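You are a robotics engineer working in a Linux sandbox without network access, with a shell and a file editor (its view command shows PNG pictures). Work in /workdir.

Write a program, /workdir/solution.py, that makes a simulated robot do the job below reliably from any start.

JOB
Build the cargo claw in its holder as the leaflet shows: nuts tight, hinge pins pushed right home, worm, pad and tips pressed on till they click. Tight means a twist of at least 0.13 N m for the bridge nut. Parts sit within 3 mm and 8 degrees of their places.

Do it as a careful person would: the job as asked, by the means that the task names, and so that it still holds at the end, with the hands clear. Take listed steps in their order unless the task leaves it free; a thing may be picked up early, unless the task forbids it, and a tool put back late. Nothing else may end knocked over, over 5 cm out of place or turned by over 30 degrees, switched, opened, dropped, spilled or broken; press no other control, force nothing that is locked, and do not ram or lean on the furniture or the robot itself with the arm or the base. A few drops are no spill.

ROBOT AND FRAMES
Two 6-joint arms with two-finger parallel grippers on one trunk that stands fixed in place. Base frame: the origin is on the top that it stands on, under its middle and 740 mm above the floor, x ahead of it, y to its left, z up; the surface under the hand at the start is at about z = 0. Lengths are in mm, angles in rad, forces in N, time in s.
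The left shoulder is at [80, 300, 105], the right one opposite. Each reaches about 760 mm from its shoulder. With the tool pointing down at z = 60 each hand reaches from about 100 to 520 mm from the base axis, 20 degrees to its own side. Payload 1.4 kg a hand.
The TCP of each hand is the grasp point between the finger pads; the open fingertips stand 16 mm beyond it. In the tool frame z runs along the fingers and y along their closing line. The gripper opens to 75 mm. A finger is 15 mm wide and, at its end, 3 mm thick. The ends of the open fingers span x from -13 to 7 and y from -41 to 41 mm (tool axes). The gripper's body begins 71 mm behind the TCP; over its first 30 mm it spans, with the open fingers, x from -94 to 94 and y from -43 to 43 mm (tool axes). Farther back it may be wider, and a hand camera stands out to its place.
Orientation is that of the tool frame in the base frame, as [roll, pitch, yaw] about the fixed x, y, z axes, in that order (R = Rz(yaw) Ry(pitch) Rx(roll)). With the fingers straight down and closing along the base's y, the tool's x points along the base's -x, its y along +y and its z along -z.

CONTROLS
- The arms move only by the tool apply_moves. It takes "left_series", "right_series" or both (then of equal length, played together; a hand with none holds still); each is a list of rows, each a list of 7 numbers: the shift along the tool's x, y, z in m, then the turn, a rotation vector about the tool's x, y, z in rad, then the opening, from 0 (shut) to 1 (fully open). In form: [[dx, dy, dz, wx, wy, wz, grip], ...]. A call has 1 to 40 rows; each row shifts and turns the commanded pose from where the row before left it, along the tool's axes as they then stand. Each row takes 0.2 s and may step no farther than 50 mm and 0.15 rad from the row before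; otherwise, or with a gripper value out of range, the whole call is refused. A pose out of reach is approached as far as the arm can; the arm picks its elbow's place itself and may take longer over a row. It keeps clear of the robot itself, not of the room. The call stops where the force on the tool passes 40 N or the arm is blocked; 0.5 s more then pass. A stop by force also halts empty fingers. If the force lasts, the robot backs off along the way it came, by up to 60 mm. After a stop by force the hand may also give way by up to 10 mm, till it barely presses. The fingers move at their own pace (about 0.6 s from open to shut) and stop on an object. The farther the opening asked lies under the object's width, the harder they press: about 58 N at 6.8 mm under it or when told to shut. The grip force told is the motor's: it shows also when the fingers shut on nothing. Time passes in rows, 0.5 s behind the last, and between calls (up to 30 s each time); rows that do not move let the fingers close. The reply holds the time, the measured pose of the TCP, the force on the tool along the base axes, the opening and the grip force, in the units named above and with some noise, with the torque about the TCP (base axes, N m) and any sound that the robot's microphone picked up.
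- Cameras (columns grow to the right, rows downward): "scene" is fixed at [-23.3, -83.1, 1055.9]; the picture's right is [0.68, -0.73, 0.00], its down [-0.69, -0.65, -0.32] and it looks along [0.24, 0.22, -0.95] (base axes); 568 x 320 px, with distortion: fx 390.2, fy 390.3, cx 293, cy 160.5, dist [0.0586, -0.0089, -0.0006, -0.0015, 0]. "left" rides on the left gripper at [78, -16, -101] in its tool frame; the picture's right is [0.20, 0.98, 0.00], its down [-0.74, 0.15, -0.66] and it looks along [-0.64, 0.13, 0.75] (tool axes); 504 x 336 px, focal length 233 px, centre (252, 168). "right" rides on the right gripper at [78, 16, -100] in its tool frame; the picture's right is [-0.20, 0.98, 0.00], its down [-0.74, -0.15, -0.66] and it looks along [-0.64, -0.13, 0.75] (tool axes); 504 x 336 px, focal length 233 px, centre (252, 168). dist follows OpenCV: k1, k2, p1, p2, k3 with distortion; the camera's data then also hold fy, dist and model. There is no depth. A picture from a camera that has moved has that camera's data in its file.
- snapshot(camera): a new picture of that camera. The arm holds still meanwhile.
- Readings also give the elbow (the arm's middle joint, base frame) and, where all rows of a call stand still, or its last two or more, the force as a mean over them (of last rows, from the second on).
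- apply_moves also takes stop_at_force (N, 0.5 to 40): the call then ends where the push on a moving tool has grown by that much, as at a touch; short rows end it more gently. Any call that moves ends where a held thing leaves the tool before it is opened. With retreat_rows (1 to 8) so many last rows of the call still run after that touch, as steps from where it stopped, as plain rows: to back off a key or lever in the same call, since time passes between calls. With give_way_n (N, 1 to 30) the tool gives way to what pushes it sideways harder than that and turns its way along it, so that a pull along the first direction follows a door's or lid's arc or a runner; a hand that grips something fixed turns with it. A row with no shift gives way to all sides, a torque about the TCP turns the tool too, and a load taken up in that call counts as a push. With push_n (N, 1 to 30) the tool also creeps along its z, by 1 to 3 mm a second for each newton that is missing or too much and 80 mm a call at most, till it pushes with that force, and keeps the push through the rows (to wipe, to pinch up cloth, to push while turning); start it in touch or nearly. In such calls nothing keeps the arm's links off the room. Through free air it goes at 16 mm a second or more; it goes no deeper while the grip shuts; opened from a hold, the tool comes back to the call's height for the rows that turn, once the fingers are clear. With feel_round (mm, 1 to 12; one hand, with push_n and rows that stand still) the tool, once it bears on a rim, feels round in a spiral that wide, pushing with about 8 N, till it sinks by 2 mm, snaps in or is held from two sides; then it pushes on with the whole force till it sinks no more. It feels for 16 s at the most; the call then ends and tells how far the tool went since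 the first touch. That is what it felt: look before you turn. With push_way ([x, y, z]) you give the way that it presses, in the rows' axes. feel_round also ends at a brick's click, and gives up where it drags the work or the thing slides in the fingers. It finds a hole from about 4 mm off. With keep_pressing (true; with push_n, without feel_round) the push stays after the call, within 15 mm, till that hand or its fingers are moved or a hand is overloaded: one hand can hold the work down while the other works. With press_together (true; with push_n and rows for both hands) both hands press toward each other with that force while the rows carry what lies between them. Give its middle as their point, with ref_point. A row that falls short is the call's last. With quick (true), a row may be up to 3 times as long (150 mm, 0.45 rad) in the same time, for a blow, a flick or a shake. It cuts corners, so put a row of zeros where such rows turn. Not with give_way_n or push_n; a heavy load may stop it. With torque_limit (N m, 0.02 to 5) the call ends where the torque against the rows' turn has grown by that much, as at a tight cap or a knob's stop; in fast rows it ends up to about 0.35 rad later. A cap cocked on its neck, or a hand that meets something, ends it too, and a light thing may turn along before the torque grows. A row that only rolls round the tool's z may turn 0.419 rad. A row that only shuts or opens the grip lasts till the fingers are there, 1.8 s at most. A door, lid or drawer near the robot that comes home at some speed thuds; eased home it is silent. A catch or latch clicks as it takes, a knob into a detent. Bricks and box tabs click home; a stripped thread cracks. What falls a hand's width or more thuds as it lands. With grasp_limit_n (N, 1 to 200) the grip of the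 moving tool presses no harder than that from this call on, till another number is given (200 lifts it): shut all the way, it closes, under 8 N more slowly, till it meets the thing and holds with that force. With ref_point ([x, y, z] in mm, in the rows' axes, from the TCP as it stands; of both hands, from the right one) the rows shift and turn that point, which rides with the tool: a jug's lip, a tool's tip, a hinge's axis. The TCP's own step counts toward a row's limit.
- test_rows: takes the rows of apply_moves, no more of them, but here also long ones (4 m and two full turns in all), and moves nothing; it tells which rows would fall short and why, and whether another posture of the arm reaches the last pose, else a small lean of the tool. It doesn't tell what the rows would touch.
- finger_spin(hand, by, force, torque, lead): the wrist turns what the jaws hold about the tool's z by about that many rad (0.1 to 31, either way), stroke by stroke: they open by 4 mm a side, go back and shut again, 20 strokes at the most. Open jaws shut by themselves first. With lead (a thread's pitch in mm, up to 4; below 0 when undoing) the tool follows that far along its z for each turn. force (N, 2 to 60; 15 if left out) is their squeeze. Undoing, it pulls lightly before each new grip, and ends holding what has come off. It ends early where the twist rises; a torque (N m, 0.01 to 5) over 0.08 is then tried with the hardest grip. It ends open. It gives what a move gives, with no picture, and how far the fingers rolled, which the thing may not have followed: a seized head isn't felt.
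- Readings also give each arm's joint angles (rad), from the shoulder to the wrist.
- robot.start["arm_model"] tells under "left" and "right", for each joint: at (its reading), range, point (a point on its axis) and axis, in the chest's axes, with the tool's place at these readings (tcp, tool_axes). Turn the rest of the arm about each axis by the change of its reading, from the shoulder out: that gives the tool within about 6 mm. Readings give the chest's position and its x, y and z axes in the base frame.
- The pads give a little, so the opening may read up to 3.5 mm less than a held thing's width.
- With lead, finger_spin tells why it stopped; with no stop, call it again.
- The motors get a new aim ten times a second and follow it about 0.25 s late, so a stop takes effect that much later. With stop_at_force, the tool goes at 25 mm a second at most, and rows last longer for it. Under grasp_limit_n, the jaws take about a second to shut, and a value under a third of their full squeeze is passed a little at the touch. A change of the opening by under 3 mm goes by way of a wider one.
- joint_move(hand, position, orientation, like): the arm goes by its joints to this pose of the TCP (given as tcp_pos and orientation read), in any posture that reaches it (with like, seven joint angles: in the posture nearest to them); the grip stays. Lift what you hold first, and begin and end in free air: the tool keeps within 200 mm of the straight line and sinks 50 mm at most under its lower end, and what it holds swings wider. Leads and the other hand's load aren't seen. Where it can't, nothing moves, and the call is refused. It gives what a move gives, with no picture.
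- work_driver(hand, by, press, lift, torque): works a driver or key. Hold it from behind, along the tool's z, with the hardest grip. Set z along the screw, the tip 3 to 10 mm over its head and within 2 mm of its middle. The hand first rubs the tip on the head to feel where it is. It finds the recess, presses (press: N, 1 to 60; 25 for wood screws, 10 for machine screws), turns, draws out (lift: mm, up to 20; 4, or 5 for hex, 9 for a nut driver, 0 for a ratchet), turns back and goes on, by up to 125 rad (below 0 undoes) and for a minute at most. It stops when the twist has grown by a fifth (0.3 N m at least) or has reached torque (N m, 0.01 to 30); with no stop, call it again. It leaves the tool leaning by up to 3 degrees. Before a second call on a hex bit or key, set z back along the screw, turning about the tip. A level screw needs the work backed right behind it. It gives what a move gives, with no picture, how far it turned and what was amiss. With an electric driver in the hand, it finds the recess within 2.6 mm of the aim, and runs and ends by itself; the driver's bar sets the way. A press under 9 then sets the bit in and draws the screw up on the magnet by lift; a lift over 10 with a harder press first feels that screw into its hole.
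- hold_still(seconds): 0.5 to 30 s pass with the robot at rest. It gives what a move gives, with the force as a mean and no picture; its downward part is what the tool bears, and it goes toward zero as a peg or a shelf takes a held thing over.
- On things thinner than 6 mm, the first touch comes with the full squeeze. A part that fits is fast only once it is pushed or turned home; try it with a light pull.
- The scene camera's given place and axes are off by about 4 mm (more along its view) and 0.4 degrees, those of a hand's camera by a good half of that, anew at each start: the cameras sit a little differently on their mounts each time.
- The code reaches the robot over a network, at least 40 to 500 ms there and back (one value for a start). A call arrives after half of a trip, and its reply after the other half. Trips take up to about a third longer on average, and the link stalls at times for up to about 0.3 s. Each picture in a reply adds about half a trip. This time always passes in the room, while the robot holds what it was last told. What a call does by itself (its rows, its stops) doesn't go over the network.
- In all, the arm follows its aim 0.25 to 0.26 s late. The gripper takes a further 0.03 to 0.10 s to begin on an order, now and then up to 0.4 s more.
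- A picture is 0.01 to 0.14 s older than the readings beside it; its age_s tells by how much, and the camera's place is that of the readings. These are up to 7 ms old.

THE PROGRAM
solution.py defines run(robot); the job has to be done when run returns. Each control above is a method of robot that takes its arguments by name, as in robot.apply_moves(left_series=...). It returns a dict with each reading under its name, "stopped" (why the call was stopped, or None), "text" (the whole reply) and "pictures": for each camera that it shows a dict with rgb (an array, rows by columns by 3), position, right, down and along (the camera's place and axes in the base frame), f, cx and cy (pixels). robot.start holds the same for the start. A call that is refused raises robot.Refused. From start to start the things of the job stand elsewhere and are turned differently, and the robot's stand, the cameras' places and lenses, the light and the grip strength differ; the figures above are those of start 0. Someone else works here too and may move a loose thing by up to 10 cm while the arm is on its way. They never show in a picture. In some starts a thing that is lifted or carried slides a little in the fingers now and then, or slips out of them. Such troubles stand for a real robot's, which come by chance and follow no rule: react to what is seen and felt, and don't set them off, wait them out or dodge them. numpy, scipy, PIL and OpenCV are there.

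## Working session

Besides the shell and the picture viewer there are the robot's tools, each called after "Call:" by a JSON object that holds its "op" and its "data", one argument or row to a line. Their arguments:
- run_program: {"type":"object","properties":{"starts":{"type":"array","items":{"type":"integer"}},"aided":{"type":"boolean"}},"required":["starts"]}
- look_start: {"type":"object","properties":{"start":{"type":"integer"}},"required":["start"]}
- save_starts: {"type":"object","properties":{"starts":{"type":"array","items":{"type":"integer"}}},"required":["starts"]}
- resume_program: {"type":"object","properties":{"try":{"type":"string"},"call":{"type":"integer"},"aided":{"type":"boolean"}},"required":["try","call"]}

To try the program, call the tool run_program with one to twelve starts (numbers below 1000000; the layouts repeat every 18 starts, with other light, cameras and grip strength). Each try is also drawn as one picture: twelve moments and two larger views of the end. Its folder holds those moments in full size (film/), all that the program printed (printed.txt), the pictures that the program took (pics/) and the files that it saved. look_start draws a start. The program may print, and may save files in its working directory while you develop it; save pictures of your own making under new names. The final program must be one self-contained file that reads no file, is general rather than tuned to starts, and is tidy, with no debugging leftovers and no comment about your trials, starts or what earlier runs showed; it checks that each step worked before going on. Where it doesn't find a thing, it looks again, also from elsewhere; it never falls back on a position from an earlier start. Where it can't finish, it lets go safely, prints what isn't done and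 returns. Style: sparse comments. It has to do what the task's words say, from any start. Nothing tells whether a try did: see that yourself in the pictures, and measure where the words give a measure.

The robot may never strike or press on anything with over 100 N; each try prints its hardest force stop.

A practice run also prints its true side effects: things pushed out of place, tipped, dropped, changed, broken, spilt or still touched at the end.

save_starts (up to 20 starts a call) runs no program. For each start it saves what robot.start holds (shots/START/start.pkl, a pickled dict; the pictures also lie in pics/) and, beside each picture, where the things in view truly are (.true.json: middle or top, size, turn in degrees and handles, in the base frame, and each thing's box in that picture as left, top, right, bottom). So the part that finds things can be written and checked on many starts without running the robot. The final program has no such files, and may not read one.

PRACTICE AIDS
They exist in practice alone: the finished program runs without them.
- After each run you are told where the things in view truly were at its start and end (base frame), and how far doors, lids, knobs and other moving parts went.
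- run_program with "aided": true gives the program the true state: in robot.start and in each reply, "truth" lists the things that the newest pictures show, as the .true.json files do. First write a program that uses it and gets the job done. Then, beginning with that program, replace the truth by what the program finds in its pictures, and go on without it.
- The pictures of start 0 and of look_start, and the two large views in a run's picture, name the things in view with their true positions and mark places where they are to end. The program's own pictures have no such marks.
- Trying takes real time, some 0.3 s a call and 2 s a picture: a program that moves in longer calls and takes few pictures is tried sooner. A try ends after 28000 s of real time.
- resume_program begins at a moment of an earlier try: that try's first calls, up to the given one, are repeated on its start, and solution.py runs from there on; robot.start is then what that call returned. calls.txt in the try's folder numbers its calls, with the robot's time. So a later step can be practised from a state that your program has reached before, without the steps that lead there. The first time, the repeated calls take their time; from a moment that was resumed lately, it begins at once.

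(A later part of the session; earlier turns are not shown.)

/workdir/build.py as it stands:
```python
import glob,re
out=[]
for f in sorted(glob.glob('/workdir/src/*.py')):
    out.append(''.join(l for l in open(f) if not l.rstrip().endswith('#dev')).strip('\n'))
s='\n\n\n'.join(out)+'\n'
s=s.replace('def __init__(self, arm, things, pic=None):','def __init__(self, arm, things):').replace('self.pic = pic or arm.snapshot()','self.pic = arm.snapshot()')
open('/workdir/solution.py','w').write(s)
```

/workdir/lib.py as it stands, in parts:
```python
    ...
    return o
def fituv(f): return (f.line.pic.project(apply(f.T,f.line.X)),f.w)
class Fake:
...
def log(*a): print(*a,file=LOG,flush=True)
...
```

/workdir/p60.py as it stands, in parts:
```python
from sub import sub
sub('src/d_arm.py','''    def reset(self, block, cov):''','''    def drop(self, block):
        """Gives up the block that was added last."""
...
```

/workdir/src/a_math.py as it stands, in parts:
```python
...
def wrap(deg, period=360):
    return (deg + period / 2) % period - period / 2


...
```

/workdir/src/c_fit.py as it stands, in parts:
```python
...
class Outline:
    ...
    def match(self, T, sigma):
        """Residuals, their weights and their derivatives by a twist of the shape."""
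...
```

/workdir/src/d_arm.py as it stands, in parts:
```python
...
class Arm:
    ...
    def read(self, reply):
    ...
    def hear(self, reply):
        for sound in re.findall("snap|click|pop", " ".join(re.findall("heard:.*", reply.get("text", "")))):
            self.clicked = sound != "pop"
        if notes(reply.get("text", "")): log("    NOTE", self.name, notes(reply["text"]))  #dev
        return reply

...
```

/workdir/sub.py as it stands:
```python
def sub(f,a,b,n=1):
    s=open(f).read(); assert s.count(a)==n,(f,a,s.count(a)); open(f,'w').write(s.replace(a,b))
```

```bash
cd /workdir && sed -n '/^class Belief/,/^# -----.*what the things/p' solution.py | sed -n '50,460p'
```

```text
class Linkage:
    """An arm's kinematics. Its angles are heading, shoulder, elbow, wrist pitch, wrist tilt and roll."""

    def __init__(self, model, chest):
        real = [i for i, (low, high) in enumerate(model["range"]) if high > low]
        at, span, P, A = (np.array(model[k], float)[real] for k in ("at", "range", "point", "axis"))
        P += chest
        tool = frame(Rotation.from_matrix(np.array(model["tool_axes"]).T).as_matrix(), np.add(model["tcp"], chest))
        wrist = P[5] + unit(A[5]) * ((P[4] - P[5]) @ unit(A[5]))
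        ahead = np.cross(A[1], UP)
        self.base = P[0] * [1, 1, 0]
        plane = (np.array([P[1], P[2], P[3], wrist]) - self.base) @ np.array([ahead, UP]).T
        self.shoulder, self.lengths = plane[0], norm(np.diff(plane, axis=0), axis=1)
        self.wrist = apply(inv(tool), wrist)
        now = self.solve(tool)
        signs = np.sign((self.chain(now)[2] * A).sum(1))
        self.limits = np.sort(now[:, None] + signs[:, None] * (span - at[:, None]))
        self.limits[2, 0] = 0.12

    def points(self, q):
        """Shoulder, elbow, wrist pitch joint and wrist, for one set of angles or many."""
        pitch = np.cumsum(q[..., 1:4], axis=-1)
        steps = np.stack([np.sin(pitch), np.cos(pitch)], -1) * self.lengths[:, None]
        r, z = np.moveaxis(self.shoulder + np.cumsum(np.insert(steps, 0, 0, axis=-2), axis=-2), -1, 0)
        return self.base + np.stack([r * np.cos(q[..., :1]), r * np.sin(q[..., :1]), z], -1)

    def pose(self, q):
        R = spin(2, q[..., 0]) @ spin(1, q[..., 1:4].sum(-1)) @ spin(0, q[..., 4]) @ spin(2, q[..., 5])
        return frame(R, self.points(q)[..., 3, :] - R @ self.wrist)

    def chain(self, q):
        """The tool's pose, and a point and the axis of each joint."""
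        T, P, M = self.pose(q), self.points(q), spin(2, q[0]) @ spin(1, q[1:4].sum())
        return T, np.vstack([self.base, P, P[3]]), np.array([UP, M[:, 1], M[:, 1], M[:, 1], M[:, 0], T[:3, 2]])

    def solve(self, T):
        """Angles for one or many tool poses; nan where the arm is too short."""
        R = T[..., :3, :3]
        W = T[..., :3, 3] + R @ self.wrist - self.base
        heading = np.arctan2(W[..., 1], W[..., 0])
        c, s = np.cos(heading)[..., None], np.sin(heading)[..., None]
        ahead, side = c * R[..., 0, :] + s * R[..., 1, :], c * R[..., 1, :] - s * R[..., 0, :]
        pitch = np.arctan2(ahead[..., 2], R[..., 2, 2]) % (2 * np.pi)
        r = np.hypot(W[..., 0], W[..., 1]) - self.shoulder[0] - self.lengths[2] * np.sin(pitch)
        z = W[..., 2] - self.shoulder[1] - self.lengths[2] * np.cos(pitch)
        a, b = self.lengths[:2]
        bend = (r * r + z * z - a * a - b * b) / (2 * a * b)
        elbow = np.arccos(np.where(abs(bend) < 1, bend, np.nan))
        shoulder = np.arctan2(r, z) - np.arctan2(b * np.sin(elbow), a + b * np.cos(elbow))
        return np.stack([heading, shoulder, elbow, pitch - shoulder - elbow, -np.arcsin(np.clip(side[..., 2], -1, 1)),
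                         np.arctan2(side[..., 0], side[..., 1])], -1)

    def room(self, q):
        """How far the angles keep from the joints' ends."""
        return np.nan_to_num(np.minimum(q - self.limits[:, 0], self.limits[:, 1] - q).min(-1), nan=-1)

    @staticmethod
    def load(q):
        """Rough torques of the arm's own weight, in N m."""
        upper, fore, hand = np.moveaxis(np.sin(np.cumsum(q[..., 1:4], axis=-1)), -1, 0)
        wrist = hand * (1.0 + 0.5 * np.cos(q[..., 4]))
        tilt = 0.5 * np.sin(q[..., 4]) * np.cos(q[..., 1:4].sum(-1))
        return np.stack([0 * tilt, 8.6 * upper + 5.2 * fore + wrist, 5.2 * fore + wrist, wrist, tilt, 0 * tilt], -1)


def camera_pose(data):
    axes = np.array([data["right"], data["down"], data["along"]]).T
    return frame(Rotation.from_matrix(axes).as_matrix(), data["position"])


def leeway(way, across, along, tilt, roll):
    """Weights that make one unit of each of these errors of a pose, given in mm and degrees."""
    weight, A = np.zeros((6, 6)), np.outer(way, way)
    weight[:3, :3], weight[3:, 3:] = (np.eye(3) - A) / across + A / along, np.degrees((np.eye(3) - A) / tilt + A / roll)
    return weight


class Arm:
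    """One arm: where it truly is, and how to move it in spite of its soft, sticky joints."""

    DRIFT = np.array([1.5, 1.5, 2, 3, 3, 3]) / 1000
    FLEX = np.array([1, 1.35, 2, 6, 14, 10]) / 1000
    FRICTION = np.array([[5.5, 4.5, 18, 13, 11, 10], [4.7, 8.5, 10, 13, 10, 9]]) / 1000
    FRICTION_PER_LOAD = np.array([[0, 2.3, 0, 0, 0, 0], [0, 1.2, 0, 0, 0, 0]]) / 1000
    SCATTER = np.array([1.5, 2.4, 2.6, 1.9, 1.6, 2]) / 1000
    JITTER = 0.0007
    HOME = shift(338, 0, 115) @ turn_y(180)
    STIFFNESS = np.array([80, 80, 80, 10, 10, 10])
    WIDEST = 75.0

    def __init__(self, robot, name, belief):
        self.robot, self.name, self.belief = robot, name, belief
        self.link = Linkage(robot.start["arm_model"][name], np.array(robot.start["chest position"], float))
        self.offset = belief.add(np.array([0, 0, 10, 14, 0, 0]) / 1000, np.array([25, 12, 15, 30, 32, 30]) / 1000)
        self.play = belief.add(np.array([-3, -1, -0.5, -1.5, -2, -3]) / 1000, np.array([1, 0.7, 0.7, 1.5, 1.5, 2]) / 1000)
        self.sag = belief.add(np.array([0, 0.3, 0, 6, 14, 0]) / 1000, np.array([0, 0.7, 0.9, 2, 4, 0]) / 1000)
        self.drift, self.flex, self.strain = belief.add(0, self.DRIFT), belief.add(0, self.FLEX / 2), np.zeros(6)
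        self.jitter = belief.add(0, self.JITTER)
        self.stand = belief.add(0, np.array([1, 1, 1.5, 0.004, 0.005, 0.001]))
        self.mount = belief.add(0, np.array([1.8, 1.8, 3, 0.005, 0.005, 0.005]))
        self.way, self.q, self.held = np.zeros(6), self.link.solve(moved(self.HOME, self.link.base)), None
        # The readings are zeroed at the home pose: there the joints' errors leave the TCP in place.
        T, G = self.place()
        G[:, self.stand] = G[:, self.drift] = G[:, self.jitter] = 0
        belief.tie(self.stand, np.vstack([skew(T[:3, 3]) @ G[3:] - G[:3], 0 * G[3:]]))
        self.q, self.trim = None, np.zeros((2, 6))
        self.read(robot.start)
        self.aim, self.opening, self.clicked, self.refuge = self.q.copy(), self.width, False, None
        self.lens, self.camera_sums = None, 0.01 * np.eye(6, 8)

    def read(self, reply):
        get = lambda key: np.array(reply[f"{self.name}_{key}"], float)
        self.note(frame(Rotation.from_euler("xyz", get("orientation")).as_matrix(), get("tcp_pos")))
        self.width, self.force, self.moment = float(get("grip_width")), get("contact_force"), get("moment")
        self.squeeze, self.clock = float(get("finger_force")), reply["clock"]
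        strain = self.jacobian(self.tool()[:3, 3]).T @ np.r_[self.force / 1000, self.moment] * np.clip(norm(self.force) / 1.5 - 1.6, 0, 1)
        self.belief.fade(self.flex, np.exp(-norm(strain - self.strain)), self.FLEX / 2)
        self.strain = strain

    def note(self, T):
        q = self.link.solve(T)
        if self.q is not None:
            self.way = np.clip(self.way + (q - self.q) * (abs(q - self.q) > 0.002) / 0.004, -1, 1)
            self.belief.fade(self.drift, np.exp(-norm(q - self.q) / 0.5), self.DRIFT)
            self.belief.fade(self.jitter, np.exp(-norm(q - self.q) / 0.001), np.full(6, self.JITTER))
        self.q = q

    def bend(self, q):
        """How far the links stand from the readings q when the tool touches nothing."""
        x = self.belief.x
        return x[self.offset] + x[self.drift] + x[self.jitter] + x[self.play] * self.way + x[self.sag] * self.link.load(q)

    def true_angles(self):
        return self.q + self.bend(self.q) + (self.FLEX + self.belief.x[self.flex]) * self.strain

    def footing(self):
        return shift(*self.link.base) @ twist(self.belief.x[self.stand]) @ shift(*-self.link.base)

    def tool(self, q=None):
        return self.footing() @ self.link.pose(self.true_angles() if q is None else q + self.bend(q))

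    def joints_for(self, T):
        """The readings at which the tool truly has the pose, or the poses, T."""
        q = self.link.solve(inv(self.footing()) @ T)
        return q - self.bend(q)

    def lens_pose(self):
        return self.lens @ twist(self.belief.x[self.mount])

    def place(self):
        """The tool's pose, and its world twist per change of the belief."""
        T, P, A = self.link.chain(self.true_angles())
        J, G = np.vstack([np.cross(P, A).T, A.T]), np.zeros((6, len(self.belief.x)))
        G[:, self.offset] = G[:, self.drift] = G[:, self.jitter] = J
        G[:, self.play], G[:, self.sag] = J * self.way, J * self.link.load(self.q)
        G[:, self.flex] = J * self.strain
        G[:, self.stand] = adjoint(shift(*self.link.base))
        return self.footing() @ T, G

    def camera(self):
        T, G = self.place()
        C = T @ self.lens_pose()
        G[:, self.mount] = adjoint(C)
        return C, G

    def jacobian(self, point):
        """Shift of a point that rides with the tool, and turn of the tool, per turn of each joint."""
        _, P, A = self.link.chain(self.true_angles())
        return np.vstack([np.cross(A, apply(inv(self.footing()), point) - P).T, A.T])

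    def hear(self, reply):
        for sound in re.findall("snap|click|pop", " ".join(re.findall("heard:.*", reply.get("text", "")))):
            self.clicked = sound != "pop"
        return reply

    def snapshot(self):
        data = self.hear(self.robot.snapshot(camera=self.name))["pictures"][self.name]
        T = self.link.pose(self.q)
        if self.lens is None:
            self.lens = inv(T) @ camera_pose(data)
        # The camera's given pose has steady errors in tool and base axes; the rest is creep since the last reading.
        off = untwist(inv(T) @ camera_pose(data) @ inv(self.lens)).reshape(2, 3).T
        A = np.c_[np.eye(3), T[:3, :3].T]
        gain = A @ inv(self.camera_sums[:, :6])
        creep = (off - gain @ self.camera_sums[:, 6:]).T
        if (norm(creep, axis=1) > np.sqrt(1 + np.trace(gain @ A.T)) * np.array([0.9, 0.004])).any():
            self.note(T @ twist(creep.ravel()))
        else:
            self.camera_sums += A.T @ np.c_[A, off]
        return Picture(data)

    def play_rows(self, rows, **options):
        reply = self.hear(self.robot.apply_moves(**{self.name + "_series": rows}, **options))
        self.read(reply)
        return not reply["stopped"] and "out of reach" not in reply["text"]

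    def sync(self, q):
        """Sets the commanded pose outright; rows only step from it, and a stop of either arm changes it."""
        self.aim, T = self.within_limits(q), self.link.pose(self.within_limits(q))
        try:
            self.read(self.hear(self.robot.joint_move(hand=self.name, position=T[:3, 3].tolist(),
                                                      orientation=Rotation.from_matrix(T[:3, :3]).as_euler("xyz").tolist())))
        except self.robot.Refused:
            pass

    def rows(self, aims, opening):
        poses = self.link.pose(np.array([self.aim, *aims]))
        steps = [untwist(inv(a) @ b) for a, b in zip(poses, poses[1:])]
        return [[*(s[:3] / 1000).tolist(), *s[3:].tolist(), float(np.clip(opening / self.WIDEST, 0, 1))] for s in steps]

    def spaced(self, aims):
        """The aims, with more between them where a row would be too long."""
        out = []
        for a, b in zip([self.aim, *aims], aims):
            step = untwist(inv(self.link.pose(a)) @ self.link.pose(b))
            n = int(max(norm(step[:3]) / 44, norm(step[3:]) / 0.147)) + 1
            out += [a + (b - a) * k / n for k in range(1, n + 1)]
        return out

    def send(self, aims, opening=None, **options):
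        """Plays commanded angles as rows. Tells whether all of them ran."""
        self.opening = self.opening if opening is None else opening
        aims = self.spaced(aims)
        for first in range(0, len(aims), 40):
            part = aims[first:first + 40]
            if not self.play_rows(self.rows(part, self.opening), **options):
                self.sync(self.q)
                return False
            self.aim = part[-1]
        return True

    def admits(self, T):
        """Whether the robot's own guard lets the tool come down to T, with some room for the aim's lead."""
        q = self.within_limits(self.joints_for(moved(T, 8 * unit((self.link.base - T[:3, 3]) * [1, 1, 0]))))
        above = np.r_[q[0], -0.2, 1.1, 1.6, q[4:]]
        rows = self.rows([*np.linspace(self.aim, above, 7)[1:], *np.linspace(above, q, 7)[1:]], self.opening)
        short = re.search(r"fall short: row ([\d, ]+)", self.robot.test_rows(**{self.name + "_series": rows})["text"])
        return not short or str(len(rows)) not in re.findall(r"\d+", short[1])

    def lead(self, change, q):
        """How far the aim must run ahead, against friction, for the joints to move by change at the angles q."""
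        back, forth = (self.FRICTION[k] + self.trim[k] + self.FRICTION_PER_LOAD[k] * self.link.load(q) for k in (0, 1))
        return np.where(change > 0, forth, back) * np.tanh(change / 0.002)

    def within_limits(self, q):
        return np.clip(q, self.link.limits[:, 0] + 0.004, self.link.limits[:, 1] - 0.004)

    def resample(self, path, speed):
        """Angles along a path from here, one a row, at about speed mm/s and easing out."""
        dense = [self.q]
        for q in path:
            n = int(abs(q - dense[-1]).max() / 0.04) + 1
            dense += list(dense[-1] + (q - dense[-1]) * np.arange(1, n + 1)[:, None] / n)
        poses = self.link.pose(np.array(dense))
        steps = [untwist(inv(a) @ b) for a, b in zip(poses, poses[1:])]
        time = np.cumsum([0] + [max(norm(s[:3]) / speed, norm(s[3:]) / min(0.62, speed / 150)) + 1e-6 for s in steps])
        n = int(time[-1] / 0.2 + 0.8) + 1
        pace = np.minimum(np.minimum(np.arange(1, n + 1), np.arange(n, 0, -1)) / 1.7, 1)
        at = np.cumsum(pace) / pace.sum() * time[-1]
        return np.array([np.interp(at, time, joint) for joint in np.transpose(dense)]).T

    def follow(self, path, speed=190, opening=None, rest=1):
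        """Moves through a list of angles, as they will be read."""
        path = self.resample(path, speed)
        aims = list(self.within_limits(path + self.lead(np.diff(np.vstack([self.q, path]), axis=0), path)))
        return self.send(aims + aims[-1:] * rest, opening)

    def line(self, goal, start=None):
        """Angles along a straight line to a true tool pose."""
        start = self.tool() if start is None else start
        step = untwist(inv(start) @ goal)
        n = int(norm(step[:3]) / 15 + norm(step[3:]) / 0.1) + 1
        return self.joints_for(np.array([start @ twist(step * k / n) for k in range(1, n + 1)]))

    def wait(self, rows=1, opening=None):
        return self.send([self.aim] * rows, opening)

    def shut(self, newtons=200):
        self.opening = 0
        self.play_rows(self.rows([self.aim] * 2, 0), grasp_limit_n=newtons)

    def grips(self, width):
        """Whether the shut jaws are far enough apart to have something of a width between them."""
        return self.width > max(width - 5.2, 1.2)

    def strain_for(self, q, force, point, torque=0):
        """How far the aim must lie past the angles q for a point that rides with the tool to bear on something."""
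        T, P, A = self.link.chain(q)
        return (np.cross(A, apply(T, point) - P) @ force / 1000 + A @ UP * torque) * (1 / self.STIFFNESS + self.FLEX)

    def push(self, force, point, rows=3):
        """Presses with a force at a point that rides with the tool and bears on something."""
        q = self.joints_for(self.tool())
        change = self.strain_for(q, force, point)
        aim = self.within_limits(q + change + self.lead(change / 10, q))
        return self.send([self.aim + (aim - self.aim) * k / rows for k in range(1, rows + 1)] + [aim])

    def rock(self, force, sides, point, torque=0):
        """Presses at a point that is held from all sides, while a sideways force goes round and a twist to and fro."""
        q, turn = self.joints_for(self.tool()), np.linspace(0, 4 * np.pi, 17)
        swell = np.minimum(np.minimum(turn, turn[::-1]) / 1.5, 1)
        shares = (swell * [np.cos(turn), np.sin(turn), np.sin(1.5 * turn)]).T
        strains = [self.strain_for(q, force + share[:2] @ sides, point, share[2] * torque) for share in shares]
        aims = self.within_limits(q + strains + self.lead(np.diff(strains, axis=0, prepend=0), q))
        return self.send([(self.aim + aims[0]) / 2, *aims, aims[-1]])

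    def sweep(self, poses, force, point, **options):
        """Goes through true tool poses, one a row, while pressing with a force."""
        Q = self.joints_for(poses)
        aims = Q + self.lead(np.diff(np.vstack([self.q, Q]), axis=0), Q) + [self.strain_for(q, force, point) for q in Q]
        return self.send([*self.within_limits(aims), self.within_limits(aims[-1])], **options)

    def relax(self):
        """Takes the load off the tool."""
        q = self.joints_for(self.tool())
        aim = self.within_limits(q + 0.5 * self.lead(q - self.q, q))
        return self.send([(self.aim + aim) / 2, aim])

    def error(self, goal, point):
        """The shift of a point that rides with the tool, and the turn, that lead to a tool pose."""
        T = self.tool()
        return np.r_[apply(goal, point) - apply(T, point), rotvec(goal[:3, :3] @ T[:3, :3].T)]

    def choose(self, goal, point, weight):
        """The turns toward a tool pose of those joints that will get there most exactly."""
        error, J = weight @ self.error(goal, point), weight @ self.jacobian(apply(self.tool(), point))
        scatter, best = (J * J).sum(0) * self.SCATTER ** 2, (np.inf, None)
        for chosen in itertools.product((0, 1), repeat=6):
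            part = J * chosen
            change = np.linalg.solve(part.T @ part + 25 * np.eye(6), part.T @ error)
            cost = norm(error - J @ change) ** 2 + 0.8 * scatter @ chosen
            if any(chosen) and cost < best[0] and self.link.room(self.q + change) > 0.005:
                best = cost, change
        if best[1] is None:
            raise Setback("the arm cannot get there")
        return best[1]

    def creep(self, change, preload=0):
        """Turns some joints slowly. The others are held, against as much of a preload as their friction bears."""
        start = self.joints_for(self.tool())
        held = np.clip(preload, 0.6 * self.lead(-np.ones(6), start), 0.6 * self.lead(np.ones(6), start))
        lead, n = np.where(change == 0, held, self.lead(np.sign(change), start)), 2 + int(abs(change).max() / 0.02)
        aims = [start + 0.7 * lead] + [start + lead + change * min(k / n, 1) for k in range(1, n + 2)]
        if not self.send(list(self.within_limits(np.array(aims)))):
            raise Setback("the arm cannot get there")
        return self.q - start

    def nudge(self, goal, point, weight):
        """One correction toward a tool pose; what it falls short by tells of the joints' friction."""
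        change, free = self.choose(goal, point, weight), norm(self.force) < 3
        went = self.creep(change)
        if free and norm(self.force) < 3:
            self.trim[(change > 0) * 1, range(6)] += 0.4 * np.clip((change - went) * np.sign(change), -0.005, 0.005)
            self.trim = np.clip(0.98 * self.trim, -0.003, 0.006)
        if free and norm(self.force) < 3 and abs(change - went)[:3].max() > 0.013:
            self.sync(self.q)

    def settle(self, goal, point, weight, tries=3):
        for _ in range(tries):
            if norm(weight @ self.error(goal, point)) > 1:
                self.nudge(goal, point, weight)

    def advance(self, way, point, mm):
        """Moves a point that rides with the tool a short way, by few joints. Returns how far it went."""
        T = self.tool()
        change = self.choose(moved(T, 3 * way), point, leeway(way, 0.5, 0.5, 1.5, 1.5))
        change *= mm / max(way @ self.jacobian(apply(T, point))[:3] @ change, 1.5)
        went = self.creep(change, self.strain_for(self.q, 3 * way, point))
        return way @ (apply(self.tool(), point) - apply(T, point))


# ---------------------------------------------------------------- what the things look like
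```

```bash
cd /workdir && grep -h "^END" runs/023_*/log.txt; grep -n "def wrap" -A3 src/a_math.py; python - <<'E'
from sub import sub
sub('src/d_arm.py','''        try:
            self.read(self.hear(self.robot.joint_move(''','''        with contextlib.suppress(self.robot.Refused):
            self.read(self.hear(self.robot.joint_move(''')
sub('src/d_arm.py','''        except self.robot.Refused:
            pass
''','')
E
for d in runs/023_*; do echo $d $(stat -c %y $d/solution.py | cut -c12-19) $(stat -c %y $d/end.pkl | cut -c12-19); done; sleep 20; tail -5 fake8.txt; ps aux --sort=-%cpu | head -4 | cut -c1-150
```

```text
END 1799.4 212 cpu 178 rss 284
END 2160.2 297 cpu 207 rss 316
END 1621.3 188 cpu 132 rss 270
END 2450.9 327 cpu 230 rss 292
END 2255.4 257 cpu 236 rss 325
END 1881.5 225 cpu 179 rss 287
END 2451.1 276 cpu 294 rss 296
END 1809.0 222 cpu 211 rss 282
END 1731.2 208 cpu 156 rss 267
END 1987.9 222 cpu 181 rss 272
END 1625.6 194 cpu 144 rss 270
END 2101.6 209 cpu 162 rss 265
106:def wrap(deg, period=360):
107-    return (deg + period / 2) % period - period / 2
108-
109-
runs/023_start36 03:19:17 04:03:57
runs/023_start37 03:18:08 04:11:46
runs/023_start38 03:18:41 03:58:13
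runs/023_start39 03:19:13 04:19:59
runs/023_start41 03:18:07 04:12:01
runs/023_start43 03:19:19 04:05:01
runs/023_start44 03:18:39 04:17:54
runs/023_start45 03:18:06 04:03:11
runs/023_start48 03:18:43 04:00:22
runs/023_start49 03:18:43 04:06:31
runs/023_start50 03:18:08 03:58:22
runs/023_start52 03:19:09 04:08:08
USER       PID %CPU %MEM    VSZ   RSS TTY      STAT START   TIME COMMAND
root      6044  0.5  0.0      0     0 ?        I    Dec23   3:49 [kdamond.0]
root         1  0.5  0.4  69228 16548 ?        S<Ll Dec23   6:18 /process_api --firecracker-init --addr 0.0.0.0:2024 --max-ws-buffer-size 32768 --blocTraceback (most recent call last):
  File "<stdin>", line 5, in <module>
  File "/workdir/sub.py", line 2, in sub
    s=open(f).read(); assert s.count(a)==n,(f,a,s.count(a)); open(f,'w').write(s.replace(a,b))
                             ^^^^^^^^^^^^^
AssertionError: ('src/d_arm.py', '        except self.robot.Refused:\n            pass\n', 0)
```

```bash
cd /workdir && grep -n "def sync" -A12 src/d_arm.py | cut -c1-150; python - <<'E'
import re
s=open('src/d_arm.py').read()
i=s.index('        except self.robot.Refused'); j=s.index('            pass\n',i)+len('            pass\n')
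s=s[:i]+s[j:]; open('src/d_arm.py','w').write(s)
s=open('src/a_math.py').read()
s=s.replace('''def wrap(deg, period=360):
    return (deg + period / 2) % period - period / 2


''',''); open('src/a_math.py','w').write(s)
s=open('lib.py').read()
s=s.replace('def fituv(f)','def wrap(deg, period=360): return (deg + period / 2) % period - period / 2\ndef fituv(f)',1); open('lib.py','w').write(s)
E
python build.py; grep -n "def sync" -A9 solution.py | cut -c1-150; python -c "import solution; print('ok')"; grep -n -E "\blog\(|FITS|show\(|tell\(|checkpoint|notes\(|RECORD|pickle|open\(" solution.py; sed -n '/^class Job/,/def transfer/p' solution.py; sed -n '/^def run/,$p' solution.py; sleep 25; tail -4 fake8.txt; grep -E "DONE|SETBACK|CRASH|Trace" fake8.txt
```

```text
255:    def sync(self, q):
256-        """Sets the commanded pose outright; rows only step from it, and a stop of either arm changes it."""
257-        self.aim, T = self.within_limits(q), self.link.pose(self.within_limits(q))
258-        with contextlib.suppress(self.robot.Refused):
259-            self.read(self.hear(self.robot.joint_move(hand=self.name, position=T[:3, 3].tolist(),
260-                                                      orientation=Rotation.from_matrix(T[:3, :3]).as_euler("xyz").tolist())))
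261-        except self.robot.Refused:
262-            log("    SYNC refused")  #dev
263-            pass
264-
265-    def rows(self, aims, opening):
266-        poses = self.link.pose(np.array([self.aim, *aims]))
267-        steps = [untwist(inv(a) @ b) for a, b in zip(poses, poses[1:])]
738:    def sync(self, q):
739-        """Sets the commanded pose outright; rows only step from it, and a stop of either arm changes it."""
740-        self.aim, T = self.within_limits(q), self.link.pose(self.within_limits(q))
741-        with contextlib.suppress(self.robot.Refused):
742-            self.read(self.hear(self.robot.joint_move(hand=self.name, position=T[:3, 3].tolist(),
743-                                                      orientation=Rotation.from_matrix(T[:3, :3]).as_euler("xyz").tolist())))
744-
745-    def rows(self, aims, opening):
746-        poses = self.link.pose(np.array([self.aim, *aims]))
747-        steps = [untwist(inv(a) @ b) for a, b in zip(poses, poses[1:])]
ok
326:        warmth = np.log(sample[:, 0] / sample[:, 2])
332:        r, g, b = cv2.split(np.log(rgb + 12))
334:        return np.argmin([np.log(1 + sum(((t - m) / s) ** 2 for t, m, s in zip(traits, mean, sd)) / 5)
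335:                          + float(np.log(sd).sum()) / 4 for mean, sd in TINTS.values()], axis=0)
2336:            accounts.append((gap @ np.linalg.solve(doubt, gap) + np.log(np.linalg.det(doubt)), ledge, mean, sd))
class Job(Handler):
    def __init__(self, robot):
        super().__init__(robot)
        self.shunned, self.lost = [], {}

    def clock(self):
        return max(arm.clock for arm in self.arms)

    def clevis_views(self, seats):
        for view in self.views_round(self.holder.centre() + 60 * UP, (220, 240, 220)):
            for seat in seats:
                view.discover_leaning(seat)
            yield view

    def find(self, seats):
        """The loose parts for some empty seats. Missing ones are looked for."""
        kind = seats[0].kind
        if kind is FINGER:
            self.look_for([kind], self.clevis_views(seats))
        if len(self.all(kind)) < kind.count:
            self.recover(kind, self.lost.get(kind.name, self.holder.centre()))
        self.ghosts = []
        if not self.loose(kind):
            raise Setback(f"no {kind.name} was found")
        return self.loose(kind)

    def transfer(self, move):
def run(robot):
    job, left = Job(robot), ["servo", "worm", "bush", "bridge", "nuts", "pad", "fingers", "pins", "tips"]
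    try:
        job.wake()
        job.attempt(job.survey, 3)
        for step in job.build():
            left.remove(step)
            print(f"Done at {job.clock():.0f} s: {step}.")
        print("The claw is built.")
    except Setback as trouble:
        print(f"Stopped: {trouble}. Not done: {', '.join(left)}.")
    job.finish()
```

```bash
cd /workdir && python - <<'E'
import glob,re,collections
D=collections.defaultdict(list)
for f in sorted(glob.glob('runs/023_*/log.txt')+glob.glob('runs/022_*/log.txt')):
    last=None
    for l in open(f):
        if l.startswith('  check'): last=l.split()[1]
        m=re.match(r'  released \d+ (\w+)',l)
        if m and last: D[m[1]].append(float(last)); last=None
for k,v in D.items(): print(k,len(v),sorted(v)[:14],sorted(v)[len(v)//2])
E
tail -4 fake8.txt; grep -E "DONE|SETBACK|CRASH|Trace|Done" fake8.txt; cat fake.py | tail -20
```

```text
servo 12 [0.39, 0.45, 0.52, 0.55, 0.55, 0.56, 0.56, 0.56, 0.57, 0.59, 0.6, 0.63] 0.56
worm 12 [0.66, 0.68, 0.69, 0.7, 0.71, 0.71, 0.73, 0.74, 0.74, 0.75, 0.75, 0.77] 0.73
bush 12 [0.77, 0.78, 0.78, 0.79, 0.8, 0.8, 0.8, 0.81, 0.81, 0.82, 0.83, 0.84] 0.8
bridge 12 [0.73, 0.74, 0.75, 0.76, 0.76, 0.77, 0.78, 0.78, 0.79, 0.79, 0.79, 0.8] 0.78
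nut 24 [0.79, 0.79, 0.79, 0.8, 0.8, 0.81, 0.81, 0.81, 0.81, 0.81, 0.81, 0.82, 0.82, 0.82] 0.82
pad 12 [0.58, 0.58, 0.63, 0.66, 0.67, 0.68, 0.69, 0.69, 0.71, 0.72, 0.73, 0.74] 0.69
finger 48 [0.28, 0.3, 0.57, 0.62, 0.62, 0.63, 0.64, 0.64, 0.66, 0.66, 0.67, 0.67, 0.69, 0.7] 0.73
pin 45 [0.0, 0.0, 0.0, 0.0, 0.0, 0.0, 0.0, 0.0, 0.0, 0.35, 0.57, 0.66, 0.72, 0.73] 0.8
tip 42 [0.65, 0.7, 0.71, 0.71, 0.72, 0.73, 0.74, 0.74, 0.74, 0.75, 0.75, 0.75, 0.75, 0.75] 0.76
MOVE 1234 tip right 3.2 [ 485. -134.   10.] -> [364.  96. 141.] lean 30 [ 0.  0. 11.] [ 0.   0.  25.9]
MOVE 1271 tip left 3.2 [464.  10.  10.] -> [365. 168. 141.] lean 25 [ 0.  0. 11.] [ 0.    0.   25.72]
MOVE 1309 tip right 3.1 [ 370. -230.   10.] -> [292.  97. 141.] lean 25 [ 0.  0. 11.] [ 0.    0.   25.72]
clock 1340.3000000000006 cpu 89.34887623786926 rss 229.72
    om(b,pins)
    for p in pins:
        if getattr(p,'m',0): p.origin=p.seat.T
        p.m=1
Job.measure_pins=mp
L=pickle.load(open('/workdir/layouts.pkl','rb'))
def setup(n):
    global B
    B=Job(Sim(n)); things,B.table,e=L[n]; B.ends=[min(e[0],-430),max(e[1],430)]; B.seen[:]=True
    for a in B.arms: a.lens=inv(a.link.pose(a.q))@camera_pose(B.robot.start['pictures'][a.name]); a.read=lambda r:None; a.send([B.parked(a)],12)
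    for k,T in things: B.things.append(Thing(B.belief,KINDS[k],T,spread(1,1)))
    B.holder,B.rack=B.all(HOLDER)[0],B.all(RACK)[0]
    B.belief.P*=0.003
    return B
if __name__=='__main__':
  for n in map(int,sys.argv[1].split(',')):
    print('=====',n); t0=time.time(); setup(n)
    try: list(B.build()); B.finish()
    except Exception: print(traceback.format_exc()[-900:])
    print('clock',B.robot.clock,'cpu',time.time()-t0,'rss',resource.getrusage(0).ru_maxrss/1000)
```

```bash
cd /workdir && cp -r src bak/src_025 && cp solution.py bak/solution_025.py && free -m | head -2 && df -h /workdir | tail -1
```

```text
               total        used        free      shared  buff/cache   available
Mem:            3984         385        3156          13         718        3598
/dev/vda        252G   15G   67G  18% /
```

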